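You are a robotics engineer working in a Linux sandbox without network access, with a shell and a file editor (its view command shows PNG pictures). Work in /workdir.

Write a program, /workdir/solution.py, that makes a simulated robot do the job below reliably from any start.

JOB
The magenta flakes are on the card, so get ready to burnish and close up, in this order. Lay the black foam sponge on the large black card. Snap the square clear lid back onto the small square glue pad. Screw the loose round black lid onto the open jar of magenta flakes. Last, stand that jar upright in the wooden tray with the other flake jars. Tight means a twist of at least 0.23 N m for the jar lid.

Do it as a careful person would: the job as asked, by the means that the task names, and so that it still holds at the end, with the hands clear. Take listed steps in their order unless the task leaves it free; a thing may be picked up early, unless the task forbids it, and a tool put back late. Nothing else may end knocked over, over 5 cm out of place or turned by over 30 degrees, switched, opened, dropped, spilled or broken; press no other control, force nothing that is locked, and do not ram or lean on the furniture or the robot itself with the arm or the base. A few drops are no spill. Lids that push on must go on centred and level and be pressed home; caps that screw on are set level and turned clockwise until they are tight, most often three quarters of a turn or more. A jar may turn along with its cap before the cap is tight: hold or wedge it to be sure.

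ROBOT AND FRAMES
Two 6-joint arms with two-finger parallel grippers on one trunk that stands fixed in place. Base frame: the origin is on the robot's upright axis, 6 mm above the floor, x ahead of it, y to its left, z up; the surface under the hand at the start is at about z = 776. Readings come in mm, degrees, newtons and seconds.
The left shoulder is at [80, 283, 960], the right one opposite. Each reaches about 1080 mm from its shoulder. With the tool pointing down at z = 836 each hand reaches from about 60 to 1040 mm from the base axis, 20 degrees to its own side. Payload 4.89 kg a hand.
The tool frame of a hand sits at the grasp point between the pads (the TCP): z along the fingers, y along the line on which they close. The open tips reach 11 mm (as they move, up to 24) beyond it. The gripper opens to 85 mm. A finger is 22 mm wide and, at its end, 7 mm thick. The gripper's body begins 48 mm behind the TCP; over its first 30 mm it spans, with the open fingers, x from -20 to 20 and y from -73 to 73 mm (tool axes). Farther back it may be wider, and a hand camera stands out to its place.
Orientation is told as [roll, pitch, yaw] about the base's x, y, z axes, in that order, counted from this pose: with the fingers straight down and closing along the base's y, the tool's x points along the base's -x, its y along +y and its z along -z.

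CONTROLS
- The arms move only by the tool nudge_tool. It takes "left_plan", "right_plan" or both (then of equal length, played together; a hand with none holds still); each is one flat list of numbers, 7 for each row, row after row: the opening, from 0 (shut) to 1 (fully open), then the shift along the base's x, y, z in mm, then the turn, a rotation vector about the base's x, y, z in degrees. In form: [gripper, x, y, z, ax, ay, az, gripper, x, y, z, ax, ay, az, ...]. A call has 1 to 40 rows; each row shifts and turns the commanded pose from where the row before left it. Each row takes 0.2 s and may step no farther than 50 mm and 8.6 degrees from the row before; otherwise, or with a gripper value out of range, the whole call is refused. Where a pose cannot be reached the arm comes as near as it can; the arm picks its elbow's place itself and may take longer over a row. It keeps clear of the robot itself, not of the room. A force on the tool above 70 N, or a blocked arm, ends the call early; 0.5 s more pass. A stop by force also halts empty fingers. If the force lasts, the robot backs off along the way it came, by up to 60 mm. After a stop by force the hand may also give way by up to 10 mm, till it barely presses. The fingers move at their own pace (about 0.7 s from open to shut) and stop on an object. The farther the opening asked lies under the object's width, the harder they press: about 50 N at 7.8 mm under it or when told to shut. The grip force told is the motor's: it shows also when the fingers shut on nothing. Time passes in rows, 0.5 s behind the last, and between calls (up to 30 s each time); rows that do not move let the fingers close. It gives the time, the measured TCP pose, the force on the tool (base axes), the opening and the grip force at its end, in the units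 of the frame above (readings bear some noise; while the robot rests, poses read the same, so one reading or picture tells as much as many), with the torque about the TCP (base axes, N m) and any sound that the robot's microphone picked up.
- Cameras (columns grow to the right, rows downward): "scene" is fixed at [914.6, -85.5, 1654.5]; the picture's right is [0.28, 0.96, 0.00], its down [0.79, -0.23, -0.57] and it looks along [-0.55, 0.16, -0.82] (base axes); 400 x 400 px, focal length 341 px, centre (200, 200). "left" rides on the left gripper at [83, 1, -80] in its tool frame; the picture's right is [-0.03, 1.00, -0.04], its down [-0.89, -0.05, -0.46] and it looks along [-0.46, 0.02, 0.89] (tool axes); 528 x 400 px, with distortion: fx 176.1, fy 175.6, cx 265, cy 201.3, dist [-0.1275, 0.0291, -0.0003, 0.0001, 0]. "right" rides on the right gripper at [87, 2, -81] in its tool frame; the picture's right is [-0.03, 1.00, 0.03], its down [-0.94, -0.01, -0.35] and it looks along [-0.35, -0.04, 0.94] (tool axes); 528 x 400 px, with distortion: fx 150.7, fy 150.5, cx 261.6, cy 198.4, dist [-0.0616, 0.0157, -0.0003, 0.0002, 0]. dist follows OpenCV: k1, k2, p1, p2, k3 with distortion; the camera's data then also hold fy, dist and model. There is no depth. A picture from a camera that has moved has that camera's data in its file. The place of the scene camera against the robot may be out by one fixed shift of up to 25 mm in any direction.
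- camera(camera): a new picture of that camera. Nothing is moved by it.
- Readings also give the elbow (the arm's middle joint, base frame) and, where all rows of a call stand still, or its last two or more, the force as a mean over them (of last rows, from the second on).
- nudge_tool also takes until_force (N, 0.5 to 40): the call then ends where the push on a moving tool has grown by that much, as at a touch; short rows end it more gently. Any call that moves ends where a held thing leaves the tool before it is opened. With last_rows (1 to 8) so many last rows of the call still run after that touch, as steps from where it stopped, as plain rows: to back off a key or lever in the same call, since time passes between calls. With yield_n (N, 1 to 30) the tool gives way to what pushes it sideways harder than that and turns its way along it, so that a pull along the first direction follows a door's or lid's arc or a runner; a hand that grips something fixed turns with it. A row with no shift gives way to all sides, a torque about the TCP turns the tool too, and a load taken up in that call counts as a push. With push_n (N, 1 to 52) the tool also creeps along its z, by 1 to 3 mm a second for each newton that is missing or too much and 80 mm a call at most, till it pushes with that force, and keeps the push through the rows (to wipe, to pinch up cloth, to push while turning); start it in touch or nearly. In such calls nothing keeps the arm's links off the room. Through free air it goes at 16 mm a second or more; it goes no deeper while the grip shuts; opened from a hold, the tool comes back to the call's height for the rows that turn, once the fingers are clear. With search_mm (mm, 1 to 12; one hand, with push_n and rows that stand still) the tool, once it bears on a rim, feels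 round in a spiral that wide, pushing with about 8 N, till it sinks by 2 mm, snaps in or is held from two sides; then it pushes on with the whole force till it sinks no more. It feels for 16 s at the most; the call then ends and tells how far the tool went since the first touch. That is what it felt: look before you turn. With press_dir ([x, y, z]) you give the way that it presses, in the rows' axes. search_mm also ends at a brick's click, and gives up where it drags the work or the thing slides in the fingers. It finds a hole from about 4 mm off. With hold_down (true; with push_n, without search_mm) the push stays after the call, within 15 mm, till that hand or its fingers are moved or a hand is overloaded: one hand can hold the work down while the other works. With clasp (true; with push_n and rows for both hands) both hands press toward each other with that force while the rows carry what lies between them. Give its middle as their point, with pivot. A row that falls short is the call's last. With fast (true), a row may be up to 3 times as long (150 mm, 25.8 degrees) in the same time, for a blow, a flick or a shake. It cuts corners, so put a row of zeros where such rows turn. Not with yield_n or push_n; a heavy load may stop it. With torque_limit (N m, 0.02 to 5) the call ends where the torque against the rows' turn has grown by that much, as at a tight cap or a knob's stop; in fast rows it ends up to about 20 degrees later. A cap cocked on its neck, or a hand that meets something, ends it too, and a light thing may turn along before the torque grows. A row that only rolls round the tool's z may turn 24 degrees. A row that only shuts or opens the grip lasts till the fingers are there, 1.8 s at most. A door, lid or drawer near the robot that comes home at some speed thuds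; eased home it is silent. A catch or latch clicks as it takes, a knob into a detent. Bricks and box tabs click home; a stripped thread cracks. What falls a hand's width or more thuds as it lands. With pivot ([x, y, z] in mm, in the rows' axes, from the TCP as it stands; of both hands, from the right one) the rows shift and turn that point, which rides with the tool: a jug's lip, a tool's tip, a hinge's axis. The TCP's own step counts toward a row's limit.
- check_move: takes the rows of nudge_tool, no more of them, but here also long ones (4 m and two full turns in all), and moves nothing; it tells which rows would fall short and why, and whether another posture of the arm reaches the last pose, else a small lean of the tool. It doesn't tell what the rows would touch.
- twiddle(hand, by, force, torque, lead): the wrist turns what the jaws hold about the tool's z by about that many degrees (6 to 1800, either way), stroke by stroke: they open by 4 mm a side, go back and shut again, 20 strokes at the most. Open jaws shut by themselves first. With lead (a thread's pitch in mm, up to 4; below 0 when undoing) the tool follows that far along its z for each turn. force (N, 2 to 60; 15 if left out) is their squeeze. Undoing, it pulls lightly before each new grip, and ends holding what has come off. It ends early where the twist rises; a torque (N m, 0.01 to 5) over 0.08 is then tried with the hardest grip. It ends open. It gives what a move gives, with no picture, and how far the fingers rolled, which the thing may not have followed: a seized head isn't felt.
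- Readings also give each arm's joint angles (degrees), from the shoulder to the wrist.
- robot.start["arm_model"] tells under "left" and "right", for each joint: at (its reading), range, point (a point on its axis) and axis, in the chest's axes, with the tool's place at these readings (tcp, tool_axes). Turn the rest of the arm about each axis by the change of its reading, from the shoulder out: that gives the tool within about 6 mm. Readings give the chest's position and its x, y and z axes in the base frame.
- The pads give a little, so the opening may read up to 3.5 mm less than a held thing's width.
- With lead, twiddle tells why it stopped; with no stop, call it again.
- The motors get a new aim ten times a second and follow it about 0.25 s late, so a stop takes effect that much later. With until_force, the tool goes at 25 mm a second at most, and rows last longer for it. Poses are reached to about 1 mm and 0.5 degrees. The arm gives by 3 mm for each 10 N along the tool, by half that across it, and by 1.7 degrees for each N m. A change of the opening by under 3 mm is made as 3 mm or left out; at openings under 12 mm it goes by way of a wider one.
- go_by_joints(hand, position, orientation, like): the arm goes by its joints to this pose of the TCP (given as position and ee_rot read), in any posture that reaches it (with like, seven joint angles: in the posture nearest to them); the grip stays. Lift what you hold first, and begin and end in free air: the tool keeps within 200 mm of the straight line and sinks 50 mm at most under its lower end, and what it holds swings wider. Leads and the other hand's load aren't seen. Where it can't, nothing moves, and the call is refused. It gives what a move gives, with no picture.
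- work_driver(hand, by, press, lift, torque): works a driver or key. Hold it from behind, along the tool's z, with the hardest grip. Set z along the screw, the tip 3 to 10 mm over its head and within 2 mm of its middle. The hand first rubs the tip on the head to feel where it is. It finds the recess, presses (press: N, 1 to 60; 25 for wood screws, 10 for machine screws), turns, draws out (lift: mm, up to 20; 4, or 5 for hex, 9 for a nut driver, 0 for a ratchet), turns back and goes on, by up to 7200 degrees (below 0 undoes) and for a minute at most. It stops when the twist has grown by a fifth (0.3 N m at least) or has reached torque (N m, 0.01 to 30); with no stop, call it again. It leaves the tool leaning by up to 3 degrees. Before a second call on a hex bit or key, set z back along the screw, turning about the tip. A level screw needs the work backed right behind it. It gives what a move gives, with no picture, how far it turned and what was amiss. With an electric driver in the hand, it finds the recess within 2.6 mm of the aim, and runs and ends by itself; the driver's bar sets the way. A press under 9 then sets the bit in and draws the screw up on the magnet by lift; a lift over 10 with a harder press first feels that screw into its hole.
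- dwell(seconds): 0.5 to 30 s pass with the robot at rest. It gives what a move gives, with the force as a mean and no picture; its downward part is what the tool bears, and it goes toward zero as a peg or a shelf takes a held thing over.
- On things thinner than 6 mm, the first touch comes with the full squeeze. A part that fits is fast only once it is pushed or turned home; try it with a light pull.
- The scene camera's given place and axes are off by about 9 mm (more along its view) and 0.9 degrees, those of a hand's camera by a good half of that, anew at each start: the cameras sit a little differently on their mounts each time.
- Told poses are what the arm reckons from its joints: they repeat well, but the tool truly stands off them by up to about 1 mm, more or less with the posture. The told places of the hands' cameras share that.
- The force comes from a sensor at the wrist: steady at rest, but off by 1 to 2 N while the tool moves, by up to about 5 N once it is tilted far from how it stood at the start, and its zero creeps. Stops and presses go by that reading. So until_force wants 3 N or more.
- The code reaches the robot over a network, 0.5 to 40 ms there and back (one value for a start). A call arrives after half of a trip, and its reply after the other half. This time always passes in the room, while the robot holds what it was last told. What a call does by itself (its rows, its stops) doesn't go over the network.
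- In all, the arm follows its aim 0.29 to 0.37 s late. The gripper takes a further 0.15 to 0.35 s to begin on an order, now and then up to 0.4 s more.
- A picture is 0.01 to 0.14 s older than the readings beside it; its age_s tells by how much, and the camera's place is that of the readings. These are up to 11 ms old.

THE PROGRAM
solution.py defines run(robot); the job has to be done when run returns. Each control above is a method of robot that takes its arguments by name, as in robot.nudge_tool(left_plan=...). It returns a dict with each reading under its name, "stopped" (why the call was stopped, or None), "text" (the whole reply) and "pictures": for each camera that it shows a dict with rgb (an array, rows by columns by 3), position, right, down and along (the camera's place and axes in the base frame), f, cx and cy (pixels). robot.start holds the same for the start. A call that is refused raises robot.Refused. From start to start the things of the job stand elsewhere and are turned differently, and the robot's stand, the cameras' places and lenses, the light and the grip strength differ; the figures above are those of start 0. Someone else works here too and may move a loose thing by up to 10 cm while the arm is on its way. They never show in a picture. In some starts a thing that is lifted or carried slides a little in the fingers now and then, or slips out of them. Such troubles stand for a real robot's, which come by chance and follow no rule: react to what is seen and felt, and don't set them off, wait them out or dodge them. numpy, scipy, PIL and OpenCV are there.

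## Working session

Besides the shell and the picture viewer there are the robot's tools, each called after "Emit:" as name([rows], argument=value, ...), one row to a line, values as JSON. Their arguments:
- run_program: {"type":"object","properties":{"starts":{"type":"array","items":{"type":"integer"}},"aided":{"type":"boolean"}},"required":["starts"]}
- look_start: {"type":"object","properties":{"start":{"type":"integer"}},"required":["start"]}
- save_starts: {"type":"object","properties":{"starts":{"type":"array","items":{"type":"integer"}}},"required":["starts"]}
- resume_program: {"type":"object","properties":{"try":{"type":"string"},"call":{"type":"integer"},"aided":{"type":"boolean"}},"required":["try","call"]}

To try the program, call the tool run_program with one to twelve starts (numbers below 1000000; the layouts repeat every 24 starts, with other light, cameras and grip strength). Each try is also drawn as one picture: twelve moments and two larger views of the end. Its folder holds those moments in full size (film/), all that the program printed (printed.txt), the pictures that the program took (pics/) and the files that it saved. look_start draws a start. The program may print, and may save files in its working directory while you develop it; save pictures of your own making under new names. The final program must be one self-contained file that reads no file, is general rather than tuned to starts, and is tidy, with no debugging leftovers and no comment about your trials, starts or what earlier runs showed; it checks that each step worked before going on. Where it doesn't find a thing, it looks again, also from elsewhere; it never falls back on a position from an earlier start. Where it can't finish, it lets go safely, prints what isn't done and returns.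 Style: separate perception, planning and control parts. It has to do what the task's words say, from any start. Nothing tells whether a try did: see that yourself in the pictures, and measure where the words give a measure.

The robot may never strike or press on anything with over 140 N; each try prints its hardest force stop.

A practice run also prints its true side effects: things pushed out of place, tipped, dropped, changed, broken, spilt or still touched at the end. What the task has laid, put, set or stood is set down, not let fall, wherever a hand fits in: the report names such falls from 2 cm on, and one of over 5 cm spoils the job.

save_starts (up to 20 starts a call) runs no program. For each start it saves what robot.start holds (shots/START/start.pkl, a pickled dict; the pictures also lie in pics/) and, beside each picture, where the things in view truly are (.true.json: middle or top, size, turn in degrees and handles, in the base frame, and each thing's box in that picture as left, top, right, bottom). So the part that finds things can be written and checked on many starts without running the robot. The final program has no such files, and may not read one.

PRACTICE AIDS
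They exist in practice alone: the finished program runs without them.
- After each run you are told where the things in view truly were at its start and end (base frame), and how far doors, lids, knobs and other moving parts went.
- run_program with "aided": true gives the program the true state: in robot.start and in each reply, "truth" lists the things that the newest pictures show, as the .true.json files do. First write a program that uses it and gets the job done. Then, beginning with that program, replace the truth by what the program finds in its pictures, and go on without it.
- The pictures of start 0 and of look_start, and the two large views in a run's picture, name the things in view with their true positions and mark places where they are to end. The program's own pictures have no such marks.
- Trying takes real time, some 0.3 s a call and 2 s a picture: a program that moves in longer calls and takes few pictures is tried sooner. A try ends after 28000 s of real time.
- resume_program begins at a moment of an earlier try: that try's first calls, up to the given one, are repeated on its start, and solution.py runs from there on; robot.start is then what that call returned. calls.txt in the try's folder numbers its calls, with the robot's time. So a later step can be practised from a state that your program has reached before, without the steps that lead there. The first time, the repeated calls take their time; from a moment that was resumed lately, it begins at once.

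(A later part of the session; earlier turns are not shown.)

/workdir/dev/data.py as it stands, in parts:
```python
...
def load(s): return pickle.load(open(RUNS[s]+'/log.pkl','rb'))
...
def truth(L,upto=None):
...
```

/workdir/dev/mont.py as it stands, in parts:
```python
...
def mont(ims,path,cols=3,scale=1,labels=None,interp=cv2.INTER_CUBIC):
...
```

View /workdir/dbg/a.png

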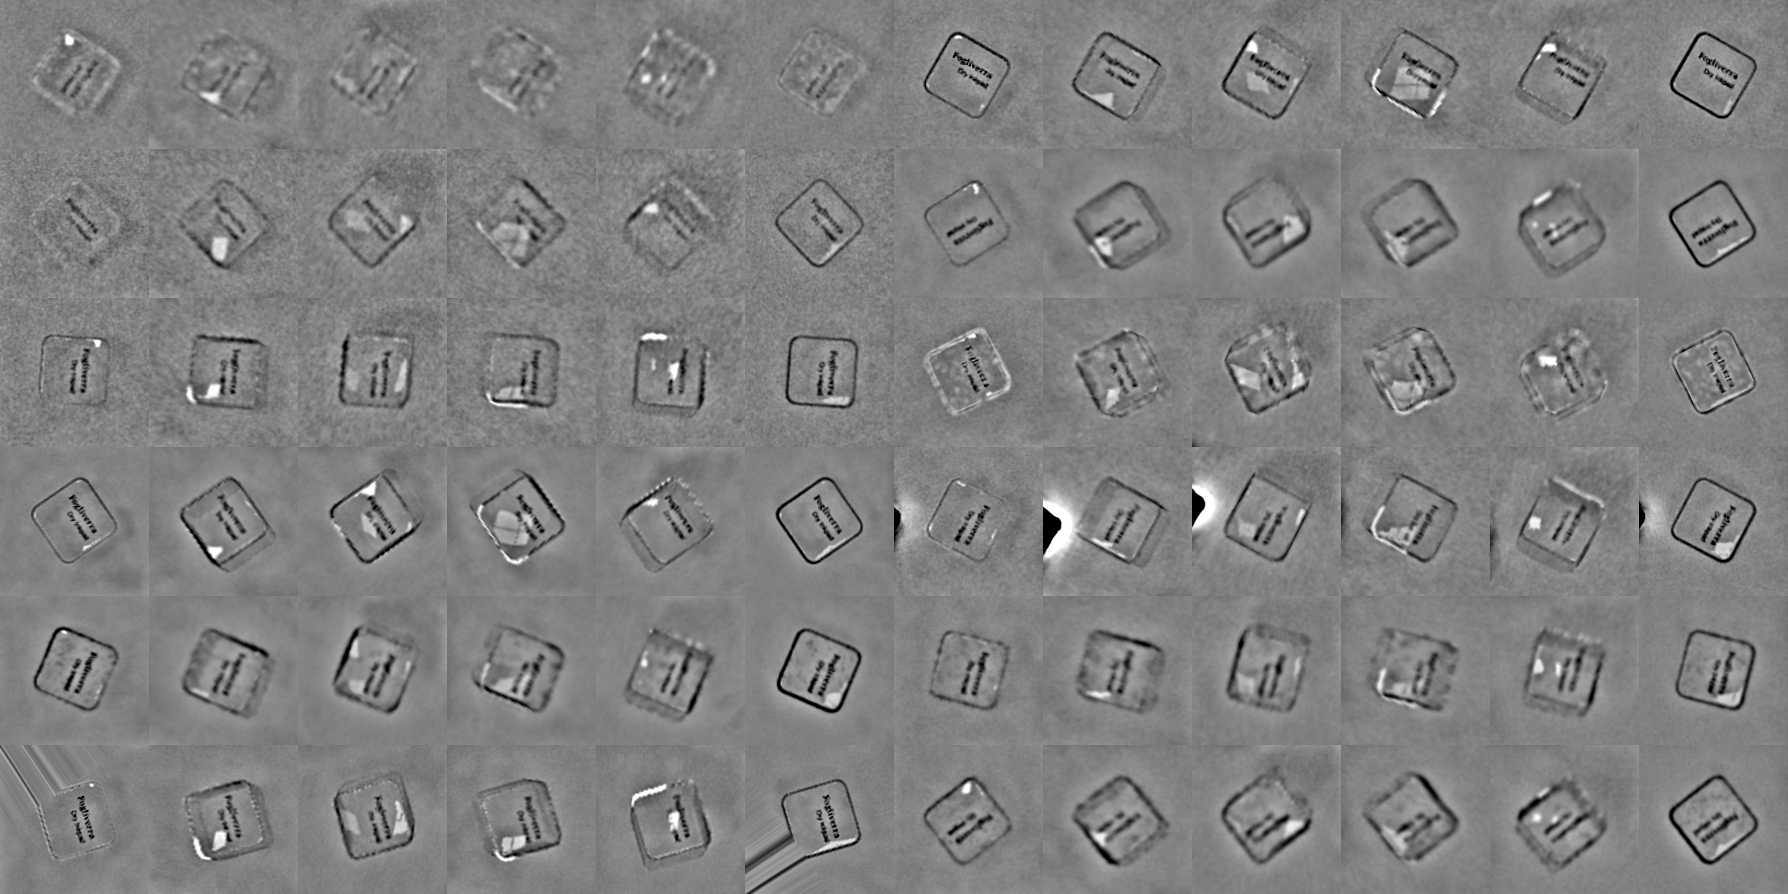

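```bash
cd /workdir; ls; ls src dev runs | head -80; cat src/00_head.py src/10_view.py
```

```text
dbg
dev
pics
runs
shots
solution.py
src
start0
dev:
base.py
cal.pkl
data.py
mont.py
sol.py
t_cal.py
t_cams.py
t_v.py

runs:
002_start19
003_start19
004_start19
005_start19
006_start19
007_start19
008_start19
009_start0
009_start2
009_start5
009_start8
010_start10
010_start13
010_start14
010_start16
010_start17
010_start3
010_start4
010_start7

src:
00_head.py
10_view.py
"""Close up a gilding job: sponge on the card, lid on the glue pad, lid on the jar, jar in the tray.

Lengths are in mm, angles in degrees, forces in N and twists in N m, all in the base frame.
The parts, in order: geometry, perception, planning, control and the job itself.
"""
from dataclasses import dataclass, replace

import cv2
import numpy as np
from scipy import ndimage, optimize
from scipy.spatial.transform import Rotation

# ======================================================================================
# Geometry
# ======================================================================================

UP = np.array([0.0, 0.0, 1.0])
FINGERS_DOWN = np.diag([-1.0, 1.0, -1.0])
FULL_OPENING = 85.0
PAD_WIDTH = 22.0


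def turned(axis, angle):
    return Rotation.from_rotvec(np.asarray(axis, float) * angle, degrees=True).as_matrix()


def pointing_down(yaw):
    return turned(UP, yaw) @ FINGERS_DOWN


def direction(angle):
    return np.array([np.cos(np.radians(angle)), np.sin(np.radians(angle))])


def bearing(vector):
    return float(np.degrees(np.arctan2(vector[1], vector[0])))


def wrap(angle, period=360.0):
    return (angle + period / 2) % period - period / 2


def distance(a, b):
    return float(np.linalg.norm(np.asarray(a)[:2] - np.asarray(b)[:2]))


def tip_reach(opening):
    """How far the fingertips stand out beyond the TCP: they swing on a parallel linkage."""
    return float(np.sqrt(57.15 ** 2 - (opening / 2 - 4.9) ** 2) - 32.1)


def box_corners(xs, ys, zs):
    return np.array([[x, y, z] for x in xs for y in ys for z in zs], float)


# ======================================================================================
# Perception: pictures and their cameras
# ======================================================================================

def blur(image, sigma):
    return cv2.GaussianBlur(np.asarray(image, np.float32), (0, 0), sigma)


def masked_blur(image, mask, sigma):
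    weight = mask.astype(np.float32)
    norm = np.maximum(blur(weight, sigma), 1e-3)
    if image.ndim == 3:
        weight, norm = weight[..., None], norm[..., None]
    return blur(image * weight, sigma) / norm


def morph(mask, operation, radius):
    disc = cv2.getStructuringElement(cv2.MORPH_ELLIPSE, (2 * radius + 1, 2 * radius + 1))
    return cv2.morphologyEx(mask.astype(np.uint8), operation, disc) > 0


def sample(image, pixels):
    return ndimage.map_coordinates(image, [pixels[..., 1], pixels[..., 0]], order=1, mode="nearest")


class View:
    """One picture with its camera. The mount is the camera's error: shift and turn in its own axes."""

    def __init__(self, picture, mount=None, hand=None):
        self.picture = picture
        self.rgb = np.asarray(picture["rgb"], np.float32)
        self.focal = np.array([picture["f"], picture.get("fy", picture["f"])], float)
        self.centre = np.array([picture["cx"], picture["cy"]], float) - 0.5
        self.dist = np.asarray(picture.get("dist", np.zeros(5)), float)
        self.widest = 1.5 * np.sum((self.centre / self.focal) ** 2)
        self.set_mount(np.zeros(6) if mount is None else mount)
        self.free = np.zeros(self.rgb.shape[:2], np.uint8)
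        self.free[2:-2, 2:-2] = 1
        if hand is not None:
            self._hide_gripper(*hand, margin=7.0 if mount is None else 1.5)

    def set_mount(self, mount):
        told = np.array([self.picture[name] for name in ("right", "down", "along")], float).T
        self.position = np.asarray(self.picture["position"], float) + told @ mount[:3]
        self.axes = told @ Rotation.from_rotvec(mount[3:], degrees=True).as_matrix()

    def _hide_gripper(self, tcp, axes, opening, margin):
        tip, inner = tip_reach(opening) + margin, opening / 2 - margin
        half = PAD_WIDTH / 2 + margin
        finger = np.vstack([box_corners((-half, half), (inner, inner + 8 + 2 * margin), (tip,)),
                            box_corners((-half, half), (inner, inner + 17 + 2 * margin), (tip - 40,))])
        links = np.vstack([box_corners((-half - 9, half + 9), (inner, inner + 30 + 2 * margin), (tip - 36,)),
                           box_corners((-half - 9, half + 9), (4 - margin, 74 + margin), (-62, -110))])
        body = box_corners((-half - 27, half + 27), (0, 45), (-60, -110))
        for part in (finger, links, body):
            for side in (-1, 1):
                self.hide(tcp + (part * [1, side, 1]) @ axes.T)

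    def hide(self, points):
        """Leave out what the convex body with these corners covers."""
        pixels = self.project(points)
        cv2.fillConvexPoly(self.free, cv2.convexHull(np.round(pixels).astype(np.int32)), 0)

    def project(self, points):
        local = (np.asarray(points, float) - self.position) @ self.axes
        depth = np.maximum(local[..., 2], 0.3 * np.hypot(local[..., 0], local[..., 1]) + 1e-6)
        x, y = local[..., 0] / depth, local[..., 1] / depth
        k1, k2, p1, p2, k3 = self.dist
        r2 = np.minimum(x * x + y * y, self.widest)
        gain = 1 + r2 * (k1 + r2 * (k2 + r2 * k3))
        bent = np.stack([x * gain + 2 * p1 * x * y + p2 * (r2 + 2 * x * x),
                         y * gain + 2 * p2 * x * y + p1 * (r2 + 2 * y * y)], -1)
        return bent * self.focal + self.centre

    def shows(self, pixels):
        height, width = self.free.shape
        columns = np.clip(np.round(pixels[..., 0]), 0, width - 1).astype(int)
        rows = np.clip(np.round(pixels[..., 1]), 0, height - 1).astype(int)
        return self.free[rows, columns] > 0


class TopView:
    """A view redrawn on a level plane; rows run along x and columns along y."""

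    def __init__(self, view, centre, half, z, step=1.0, slant=62.0):
        self.view, self.z, self.step = view, z, step
        offsets = np.arange(-half, half + step / 2, step)
        self.origin = np.asarray(centre, float)[:2] - half
        x, y = np.meshgrid(centre[0] + offsets, centre[1] + offsets, indexing="ij")
        self.points = np.stack([x, y, np.full_like(x, z)], -1)
        self.pixels = view.project(self.points).astype(np.float32)
        aside = np.hypot(x - view.position[0], y - view.position[1])
        self.valid = view.shows(self.pixels) & (aside < (view.position[2] - z) * np.tan(np.radians(slant)))
        self.rgb = self.redraw(view.rgb)

    def redraw(self, image):
        return cv2.remap(image, self.pixels[..., 0], self.pixels[..., 1], cv2.INTER_LINEAR,
                         borderMode=cv2.BORDER_REPLICATE)

    def places(self, mask):
        return self.points[mask][:, :2]


def calibrate(views, centre, z):
    """Find the camera's mount error and the mat's height: with them, all views of the mat agree.

    Returns the mount, the height and how well the fine pattern agrees (a correlation).
    """
    state = np.array([0, 0, 0, 0, 0, 0, z], float)
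    start, spread = state.copy(), np.array([6, 6, 8, 0.8, 0.8, 0.8, 25])
    pairs = [(i, j) for i in range(len(views)) for j in range(i)]
    agreement = 0.0
    for sigma, step in [(12, 4)] * 5 + [(6, 3)] * 5 + [(3, 2)] * 4 + [(1.5, 1)] * 3 + [(0.9, 1)] * 4:
        layers = [_pattern_and_slopes(view, centre, state, sigma, step) for view in views]
        rows, errors, likeness = [], [], []
        for i, j in pairs:
            (first, first_slopes, first_valid), (second, second_slopes, second_valid) = layers[i], layers[j]
            both = first_valid & second_valid
            if both.sum() > 100:
                errors.append(first[both] - second[both])
                rows.append(first_slopes[both] - second_slopes[both])
                likeness.append(np.corrcoef(first[both], second[both])[0, 1])
        if not rows:
            break
        rows, errors = np.concatenate(rows), np.concatenate(errors)
        noise = 1.5 * errors.std() + 1e-6
        weighted = rows / (noise ** 2 + errors ** 2)[:, None] * (step / sigma) ** 2 / 20
        state -= np.linalg.solve(weighted.T @ rows + np.diag(spread ** -2.0),
                                 weighted.T @ errors + (state - start) / spread ** 2)
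        agreement = float(np.median(likeness))
    return state[:6], state[6], agreement


def _pattern_and_slopes(view, centre, state, sigma, step):
    """The band-passed pattern of the plane and how it changes with each number of the state."""
    view.set_mount(state[:6])
    top = TopView(view, centre, 150, state[6], step, slant=56)
    grey = np.log(view.rgb @ np.array([0.45, 0.45, 0.1], np.float32) + 20)
    grey = top.redraw(blur(grey, 0.5 * step) if step > 1 else grey)
    pattern = masked_blur(grey, top.valid, sigma / step) - masked_blur(grey, top.valid, 2.5 * sigma / step)
    pattern /= np.sqrt(masked_blur(pattern ** 2, top.valid, 5 * sigma / step) + (0.012 * sigma) ** 2)
    along_x, along_y = np.gradient(pattern)
    (ux, uy), (vx, vy) = np.gradient(top.pixels[..., 0]), np.gradient(top.pixels[..., 1])
    area = ux * vy - uy * vx + 1e-9
    per_pixel = np.stack([along_x * vy - along_y * vx, along_y * ux - along_x * uy], -1) / area[..., None]
    slopes = []
    for change in 0.1 * np.eye(7):
        view.set_mount(state[:6] + change[:6])
        shift = view.project(top.points + UP * change[6]) - top.pixels
        slopes.append((shift * per_pixel).sum(-1) / 0.1)
    view.set_mount(state[:6])
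    return pattern, np.stack(slopes, -1), morph(top.valid, cv2.MORPH_ERODE, int(1.5 * sigma / step) + 1)
```

```bash
cd /workdir; cat dev/data.py dev/base.py dev/mont.py; cat solution.py | tail -90
```

```text
import sys,glob,pickle,os,time
sys.path.insert(0,'/workdir/dev')
from mont import mont
import numpy as np
np.set_printoptions(precision=2,suppress=True,linewidth=170)
src=''.join(open(f).read() for f in sorted(glob.glob('/workdir/src/*.py')))
open('/workdir/dev/sol.py','w').write(src)
from sol import *
import sol
RUNS={int(d.split('start')[1]):d for d in sorted(glob.glob('/workdir/runs/009_*')+glob.glob('/workdir/runs/010_*'))}
def load(s): return pickle.load(open(RUNS[s]+'/log.pkl','rb'))
def mk(e,mount=None):
    h=e['cam']; st=e['state']
    if h=='scene': return View(e['pic'])
    R=Rotation.from_euler('xyz',st[h+'_ee_rot'],degrees=True).as_matrix()@FINGERS_DOWN
    return View(e['pic'],mount,(np.array(st[h+'_position']),R,st[h+'_width']))
def truth(L,upto=None):
    T={}
    z=[t for t in L[0]['state']['truth'] if t['name']=='mini stamp pad'][0]['foot_top_z'][0]
    for i,e in enumerate(L):
        for t in e['state']['truth']:
            n=t['name']
            if 'centre' not in t:
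                if n!='wooden jar tray': continue
                t=dict(t,centre=t['top']); n='tray'
            if n=='jar lid' and t['foot_top_z'][0]>z+8: continue
            if upto is None or i<=upto or n not in T: T[n]=t
    T['z']=z
    return T
CAL=pickle.load(open('/workdir/dev/cal.pkl','rb')) if os.path.exists('/workdir/dev/cal.pkl') else {}
def views(s,L,tag):
    return [mk(e,CAL[s,e['cam']][0] if e['cam']!='scene' else None) for e in L if e['tag'] in (tag if isinstance(tag,tuple) else (tag,))]
import time, pickle, json
import numpy as np, cv2
from scipy.spatial.transform import Rotation as Rot
R0=np.diag([-1.,1,-1])
def ori(roll=0,pitch=0,yaw=0): return Rot.from_euler('xyz',[roll,pitch,yaw],degrees=True).as_matrix()@R0
class Bot:
    def __init__(s,robot):
        s.r=robot; s.last=robot.start; s.g={h:min(1,robot.start[h+'_width']/85) if robot.start[h+'_grasp_force']<3 else 0. for h in('left','right')}; s.log=[]
        s.cp={h:s.pos(h) for h in s.g}; s.cR={h:s.R(h) for h in s.g}
    def pos(s,h): return np.array(s.last[h+'_position'],float)
    def R(s,h): return ori(*s.last[h+'_ee_rot'])
    def call(s,name,**k):
        t=time.time(); r=getattr(s.r,name)(**k)
        s.last={**s.last,**r}; s.extra={a:b for a,b in r.items() if not a.startswith(('left','right','chest','stopped')) and a not in('text','time','stopped','truth','pictures')}; s.dt=time.time()-t
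        return r
    def rows(s,h,p=None,R=None,g=None,step=40,astep=8):
        if g is not None: s.g[h]=g
        d=np.zeros(3) if p is None else np.array(p,float)-s.cp[h]
        w=np.zeros(3) if R is None else Rot.from_matrix(R@s.cR[h].T).as_rotvec(degrees=True)
        n=int(max(1,np.ceil(np.linalg.norm(d)/step),np.ceil(np.linalg.norm(w)/astep)))
        return [[s.g[h],*(d/n),*(w/n)] for i in range(n)]
    def play(s,h,rows,**k):
        r=s.call('nudge_tool',**{h+'_plan':[float(x) for r in rows for x in r]},**k)
        for q in rows:
            s.cp[h]=s.cp[h]+q[1:4]; s.cR[h]=Rot.from_rotvec(q[4:],degrees=True).as_matrix()@s.cR[h]
        s.g[h]=rows[-1][0]
        if r['stopped'] or 'push_n' in k: s.sync(h)
        return r
    def sync(s,h): s.cp[h]=s.pos(h); s.cR[h]=s.R(h)
    def rel(s,h,d,**k): return s.move(h,s.cp[h]+d,**k)
    def grip(s,h,w): return s.play(h,[[w/85,0,0,0,0,0,0]]*2)
    def move(s,h,p=None,R=None,g=None,step=40,astep=8,**k):
        return s.play(h,s.rows(h,p,R,g,step,astep),**k)
    def show(s,h,tag=''):
        l=s.last; print(tag,'t',l['time'],l[h+'_position'],l[h+'_ee_rot'],'F',l[h+'_contact_force'],'T',l[h+'_torque'],'w',l[h+'_width'],l[h+'_grasp_force'],'stop',(l['stopped'] or '')[:90],s.extra,'dt %.1f'%s.dt)
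        s.last.pop('sound',None)
    def pic(s,c,tag=''):
        r=s.call('camera',camera=c); p=r['pictures'][c]
        s.log.append(dict(tag=tag,cam=c,pic=dict(p),state={k:v for k,v in s.last.items() if k not in('pictures','arm_model')}))
        pickle.dump(s.log,open('log.pkl','wb'))
        return p

def tr(b,names,near=None):
    for t in b.last['truth']:
        if t['name'] in names and 'centre' in t and (near is None or np.hypot(*(np.array(t['centre'][:2])-near[:2]))<40): print('   TRUE',t['name'],t['centre'],t.get('yaw'),t.get('tilt'),t.get('foot_top_z'))
import cv2, numpy as np
def mont(ims,path,cols=3,scale=1,labels=None,interp=cv2.INTER_CUBIC):
    out=[]
    for i,im in enumerate(ims):
        im=np.clip(im,0,255).astype(np.uint8)
        if im.ndim==2: im=np.dstack([im]*3)
        im=cv2.resize(im,None,fx=scale,fy=scale,interpolation=interp if scale>=1 else cv2.INTER_AREA)
        if labels is not None: cv2.putText(im,str(labels[i]),(3,14),cv2.FONT_HERSHEY_SIMPLEX,0.45,(255,0,0),1,cv2.LINE_AA)
        out.append(im)
    h=max(i.shape[0] for i in out); w=max(i.shape[1] for i in out)
    rows=-(-len(out)//cols); M=np.zeros((rows*h,cols*w,3),np.uint8)
    for i,im in enumerate(out): M[i//cols*h:i//cols*h+im.shape[0],i%cols*w:i%cols*w+im.shape[1]]=im
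    cv2.imwrite(path,M[...,::-1])
        s.cp={h:s.pos(h) for h in s.g}; s.cR={h:s.R(h) for h in s.g}
    def pos(s,h): return np.array(s.last[h+'_position'],float)
    def R(s,h): return ori(*s.last[h+'_ee_rot'])
    def call(s,name,**k):
        t=time.time(); r=getattr(s.r,name)(**k)
        s.last={**s.last,**r}; s.extra={a:b for a,b in r.items() if not a.startswith(('left','right','chest','stopped')) and a not in('text','time','stopped','truth','pictures')}; s.dt=time.time()-t
        return r
    def rows(s,h,p=None,R=None,g=None,step=40,astep=8):
        if g is not None: s.g[h]=g
        d=np.zeros(3) if p is None else np.array(p,float)-s.cp[h]
        w=np.zeros(3) if R is None else Rot.from_matrix(R@s.cR[h].T).as_rotvec(degrees=True)
        n=int(max(1,np.ceil(np.linalg.norm(d)/step),np.ceil(np.linalg.norm(w)/astep)))
        return [[s.g[h],*(d/n),*(w/n)] for i in range(n)]
    def play(s,h,rows,**k):
        r=s.call('nudge_tool',**{h+'_plan':[float(x) for r in rows for x in r]},**k)
        for q in rows:
            s.cp[h]=s.cp[h]+q[1:4]; s.cR[h]=Rot.from_rotvec(q[4:],degrees=True).as_matrix()@s.cR[h]
        s.g[h]=rows[-1][0]
        if r['stopped'] or 'push_n' in k: s.sync(h)
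        return r
    def sync(s,h): s.cp[h]=s.pos(h); s.cR[h]=s.R(h)
    def rel(s,h,d,**k): return s.move(h,s.cp[h]+d,**k)
    def grip(s,h,w): return s.play(h,[[w/85,0,0,0,0,0,0]]*2)
    def move(s,h,p=None,R=None,g=None,step=40,astep=8,**k):
        return s.play(h,s.rows(h,p,R,g,step,astep),**k)
    def show(s,h,tag=''):
        l=s.last; print(tag,'t',l['time'],l[h+'_position'],l[h+'_ee_rot'],'F',l[h+'_contact_force'],'T',l[h+'_torque'],'w',l[h+'_width'],l[h+'_grasp_force'],'stop',(l['stopped'] or '')[:90],s.extra,'dt %.1f'%s.dt)
        s.last.pop('sound',None)
    def pic(s,c,tag=''):
        r=s.call('camera',camera=c); p=r['pictures'][c]
        s.log.append(dict(tag=tag,cam=c,pic=dict(p),state={k:v for k,v in s.last.items() if k not in('pictures','arm_model')}))
        pickle.dump(s.log,open('log.pkl','wb'))
        return p

def tr(b,names,near=None):
    for t in b.last['truth']:
        if t['name'] in names and 'centre' in t and (near is None or np.hypot(*(np.array(t['centre'][:2])-near[:2]))<40): print('   TRUE',t['name'],t['centre'],t.get('yaw'),t.get('tilt'),t.get('foot_top_z'))
def run(robot):
    b=Bot(robot); T={}
    def note():
        for t in b.last['truth']:
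            if 'centre' not in t:
                if t['name']=='wooden jar tray': T['tray']=dict(t,centre=t['top'])
                continue
            n=t['name']
            if n=='jar lid' and t['foot_top_z'][0]>z+8: continue
            T[n]=t
    z=[t for t in robot.start['truth'] if t['name']=='mini stamp pad'][0]['foot_top_z'][0]
    note()
    for c,p in robot.start['pictures'].items(): b.log.append(dict(tag='start',cam=c,pic=dict(p),state={k:v for k,v in robot.start.items() if k!='pictures'}))
    def pic(h,tag): b.pic(h,tag); note()
    def both(pl,pr):
        n=max(len(b.rows('left',pl,ori())),len(b.rows('right',pr,ori()))); k={}
        for h,p in(('left',pl),('right',pr)):
            r=np.array(b.rows(h,p,ori())); r=[1,*(r[:,1:].sum(0)/n)]; k[h+'_plan']=[float(x) for x in r*n]; b.cp[h]=np.array(p,float); b.cR[h]=ori()
        b.call('nudge_tool',**k)
    yaw={'left':0,'right':0}
    def go(h,p,y,pitch=0):
        if abs(y-yaw[h])>30 and abs(b.cR[h][2,2])>.999:
            n=int(np.ceil(abs(y-yaw[h])/23)); ax=-b.cR[h][:,2]; b.play(h,[[1,0,0,0,*(ax*(y-yaw[h])/n)]]*n)
        yaw[h]=y
        R=ori(0,pitch,y)
        if np.linalg.norm(b.cp[h]-p)>.1 or np.abs(R-b.cR[h]).max()>1e-3: b.move(h,p,R,step=48)
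        if b.last['stopped'] or np.linalg.norm(b.pos(h)-p)>3: b.show(h,'SHORT %s'%p); print(b.last['text']); b.sync(h)
    for x in (850,640,430):
        both([x,230,976],[x,-230,976]); pic('left','survey'); pic('right','survey')
    both([430,480,976],[430,-480,976]); pic('scene','survey')
    for h,sg,names in(('right',-1,['pad lid','mini stamp pad']),('left',1,['burnishing sponge','jar lid','magenta flake jar','tray'])):
        cs=np.array(T['large black card']['corners'])[:,:2]; cs=cs[np.argsort(cs[:,0])[:2]]; c=cs[np.argmax(cs[:,1]*sg)]
        c=c+[40,0]
        go(h,[*c,z+130],0)
        for d,y,pt in[([0,0,80],-100,0),([0,0,80],100,0),([50,0,80],0,0),([20,-50*sg,130],0,0),([0,0,80],0,20)]:
            go(h,np.array([*c,z])+d,y-sg*20,pt); pic(h,'calib')
        go(h,[*c,z+100],0)
        for n in names:
            if n not in T: print('missing',n); continue
            c=np.array(T[n]['centre'][:2]); v=c-[60,420*sg]; ph=np.degrees(np.arctan2(v[1],v[0])); u=v/np.linalg.norm(v)
            if n=='burnishing sponge':
                c2=np.array([60,420*sg])+u*min(880,np.linalg.norm(v))
                for y in(-50,20,-110):
                    go(h,[*c2,z+85],y); pic(h,n)
                go(h,[*c2,z+100],0); continue
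            if n=='tray':
                go(h,[*(c+u*50),z+110],ph); pic(h,n); go(h,[*c,z+110],ph+120); pic(h,n); continue
            go(h,[*(c+u*83),z+60],ph); pic(h,n+' top')
            c=np.array(T[n]['centre'][:2])
            for y in(-135,-45,45,135):
                go(h,[*c,z+55],ph+y); pic(h,n)
            go(h,[*(c+np.array([-u[1],u[0]])*83),z+60],ph+90); pic(h,n+' top')
        go(h,b.cp[h]+[0,0,60],0); go(h,[430,480*sg,976],0)
```

```bash
cd /workdir; cat > dev/t_s.py <<'E'
from data import *
ims=[];lab=[]
for s in [0,3,8,13]:
    L=load(s); T=truth(L,0)
    for e in L:
        if e['tag']=='survey' and e['cam']!='scene':
            ims.append(e['pic']['rgb']); lab.append('%d %s'%(s,e['cam']))
mont(ims,'dbg/a.png',cols=6,scale=0.6,labels=lab)
E
cd /workdir && PYTHONPATH=dev python dev/t_s.py; cat dev/t_cal.py; python -c "
import json;d=json.load(open('/workdir/shots/0/pics/'+[f for f in __import__('os').listdir('/workdir/shots/0/pics') if 'scene' in f and 'true' in f][0]))
for t in (d if isinstance(d,list) else d.get('things',d)): print(t)
" | cut -c1-260
```

```text
from data import *
C={}; ims=[]
for s in sorted(RUNS):
    L=load(s); T=truth(L)
    for h in('right','left'):
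        E=[e for e in L if e['tag']=='calib' and e['cam']==h]
        V=[mk(e) for e in E]; c=E[0]['state'][h+'_position']
        t=time.time(); m,z,a=calibrate(V,c,782); C[s,h]=(m,z)
        print(s,h,m,'z %.2f'%(z-T['z']),'agree %.2f'%a,'%.1fs'%(time.time()-t),'f',V[0].focal[0],V[0].dist[:2])
        if s in(0,8) and h=='left':
            tops=[TopView(v,c,150,z) for v in V]
            ims+=[t.rgb*(.4+.6*t.valid[...,None]) for t in tops]+[sum(t.rgb*t.valid[...,None] for t in tops)/np.maximum(1,sum(t.valid*1 for t in tops))[...,None]]
pickle.dump(C,open('cal.pkl','wb')); mont(ims,'../dbg/a.png',6)
{'name': 'burnishing sponge', 'centre': [742.0, 281.0, 789.0], 'corners': [[763.0, 266.0, 784.0], [733.0, 306.0, 789.0], [721.0, 296.0, 783.0], [750.0, 256.0, 783.0]], 'top_z': 801.0, 'box': [315, 301, 333, 324]}
{'name': 'large black card', 'centre': [610.0, -14.0, 776.0], 'corners': [[732.0, -145.0, 777.0], [702.0, 140.0, 776.0], [487.0, 117.0, 776.0], [517.0, -167.0, 776.0]], 'top_z': 777.0, 'own_corners': [[487.0, 117.0, 776.0], [517.0, -167.0, 776.0], [732.0, -145
{'name': 'mini stamp pad', 'centre': [311.0, -191.0, 781.0], 'size': [35.0, 35.0, 15.0], 'yaw': 52.0, 'tilt': 0, 'foot_top_z': [773.0, 788.0], 'box': [101, 209, 116, 222]}
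{'name': 'magenta flake jar', 'centre': [365.0, 173.0, 787.0], 'size': [39.0, 39.0, 27.0], 'yaw': 146.0, 'tilt': 0, 'foot_top_z': [773.0, 800.0]}
{'name': 'wooden jar tray', 'top': [311.0, 327.0, 777.0], 'size': [154.0, 104.0], 'yaw': -176.0}
{'name': 'heart stamp', 'centre': [630.0, 373.0, 798.0], 'size': [24.0, 24.0, 45.0], 'yaw': -110.0, 'tilt': 0, 'foot_top_z': [775.0, 820.0], 'box': [328, 253, 344, 269]}
{'name': 'pen cap', 'centre': [627.0, -272.0, 782.0], 'size': [14.0, 14.0, 30.0], 'yaw': -93.0, 'tilt': 90, 'foot_top_z': [773.0, 792.0], 'box': [88, 325, 94, 338]}
{'name': 'ring stamp', 'centre': [544.0, 421.0, 798.0], 'size': [24.0, 24.0, 45.0], 'yaw': -71.0, 'tilt': 0, 'foot_top_z': [775.0, 820.0], 'box': [328, 221, 345, 238]}
{'name': 'soft mop brush', 'centre': [497.0, 402.0, 781.0], 'size': [15.0, 27.0, 165.0], 'yaw': -6.0, 'tilt': 89, 'foot_top_z': [770.0, 793.0], 'box': [294, 212, 346, 232]}
{'name': 'glue pen', 'centre': [579.0, -268.0, 782.0], 'size': [14.0, 16.0, 118.0], 'yaw': -93.0, 'tilt': 90, 'foot_top_z': [772.0, 791.0], 'box': [87, 287, 93, 319]}
{'name': 'small non-stick sheet', 'centre': [789.0, -290.0, 776.0], 'corners': [[884.0, -306.0, 776.0], [825.0, -201.0, 776.0], [694.0, -274.0, 776.0], [753.0, -379.0, 776.0]], 'top_z': 776.0, 'own_corners': [[825.0, -201.0, 776.0], [694.0, -274.0, 776.0], [75
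{'name': 'star stamp', 'centre': [720.0, 476.0, 798.0], 'size': [24.0, 24.0, 45.0], 'yaw': -137.0, 'tilt': 0, 'foot_top_z': [775.0, 820.0], 'box': [380, 274, 399, 292]}
{'name': 'jar lid', 'centre': [619.0, 544.0, 797.0], 'size': [42.0, 42.0, 11.0], 'yaw': -48.0, 'tilt': 0, 'foot_top_z': [791.0, 802.0], 'box': [381, 235, 399, 250]}
{'name': 'blister tray', 'centre': [734.0, 278.0, 784.0], 'size': [76.0, 150.0, 18.0], 'yaw': -77.0, 'tilt': 0, 'foot_top_z': [775.0, 793.0], 'box': [291, 279, 354, 342]}
{'name': 'jar lid', 'centre': [361.0, 357.0, 801.0], 'size': [42.0, 42.0, 11.0], 'yaw': -143.0, 'tilt': 0, 'foot_top_z': [795.0, 806.0], 'box': [282, 177, 296, 190]}
{'name': 'jar lid', 'centre': [364.0, 304.0, 801.0], 'size': [42.0, 42.0, 11.0], 'yaw': 142.0, 'tilt': 0, 'foot_top_z': [795.0, 806.0], 'box': [266, 182, 280, 195]}Traceback (most recent call last):
  File "/workdir/dev/t_s.py", line 1, in <module>
    from data import *
  File "/workdir/dev/data.py", line 3, in <module>
    from mont import mont
  File "/workdir/dev/mont.py", line 1, in <module>
    import cv2, numpy as np
ModuleNotFoundError: No module named 'cv2'
```

View /workdir/dbg/a.png

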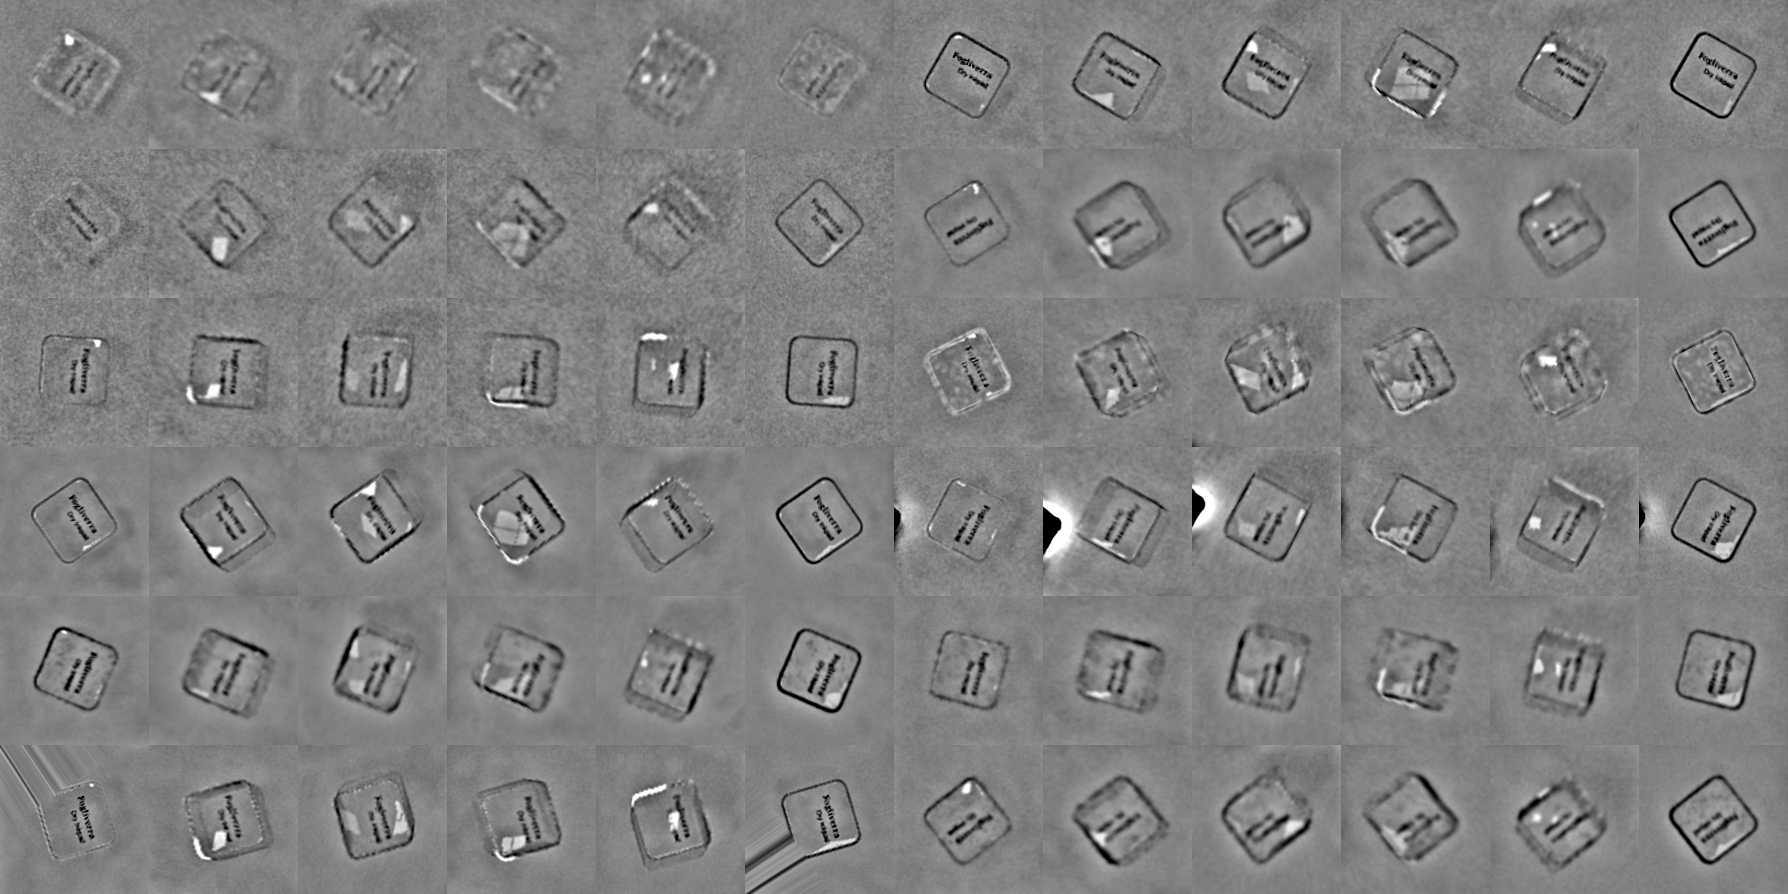

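View /workdir/start0/pics/000_scene.png

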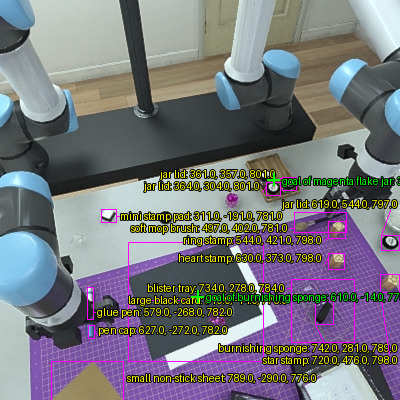

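```bash
cd /workdir/dev; sed -i "s#'dbg/a.png'#'../dbg/a.png'#" t_s.py; python t_s.py
```

```text
(no output)
```

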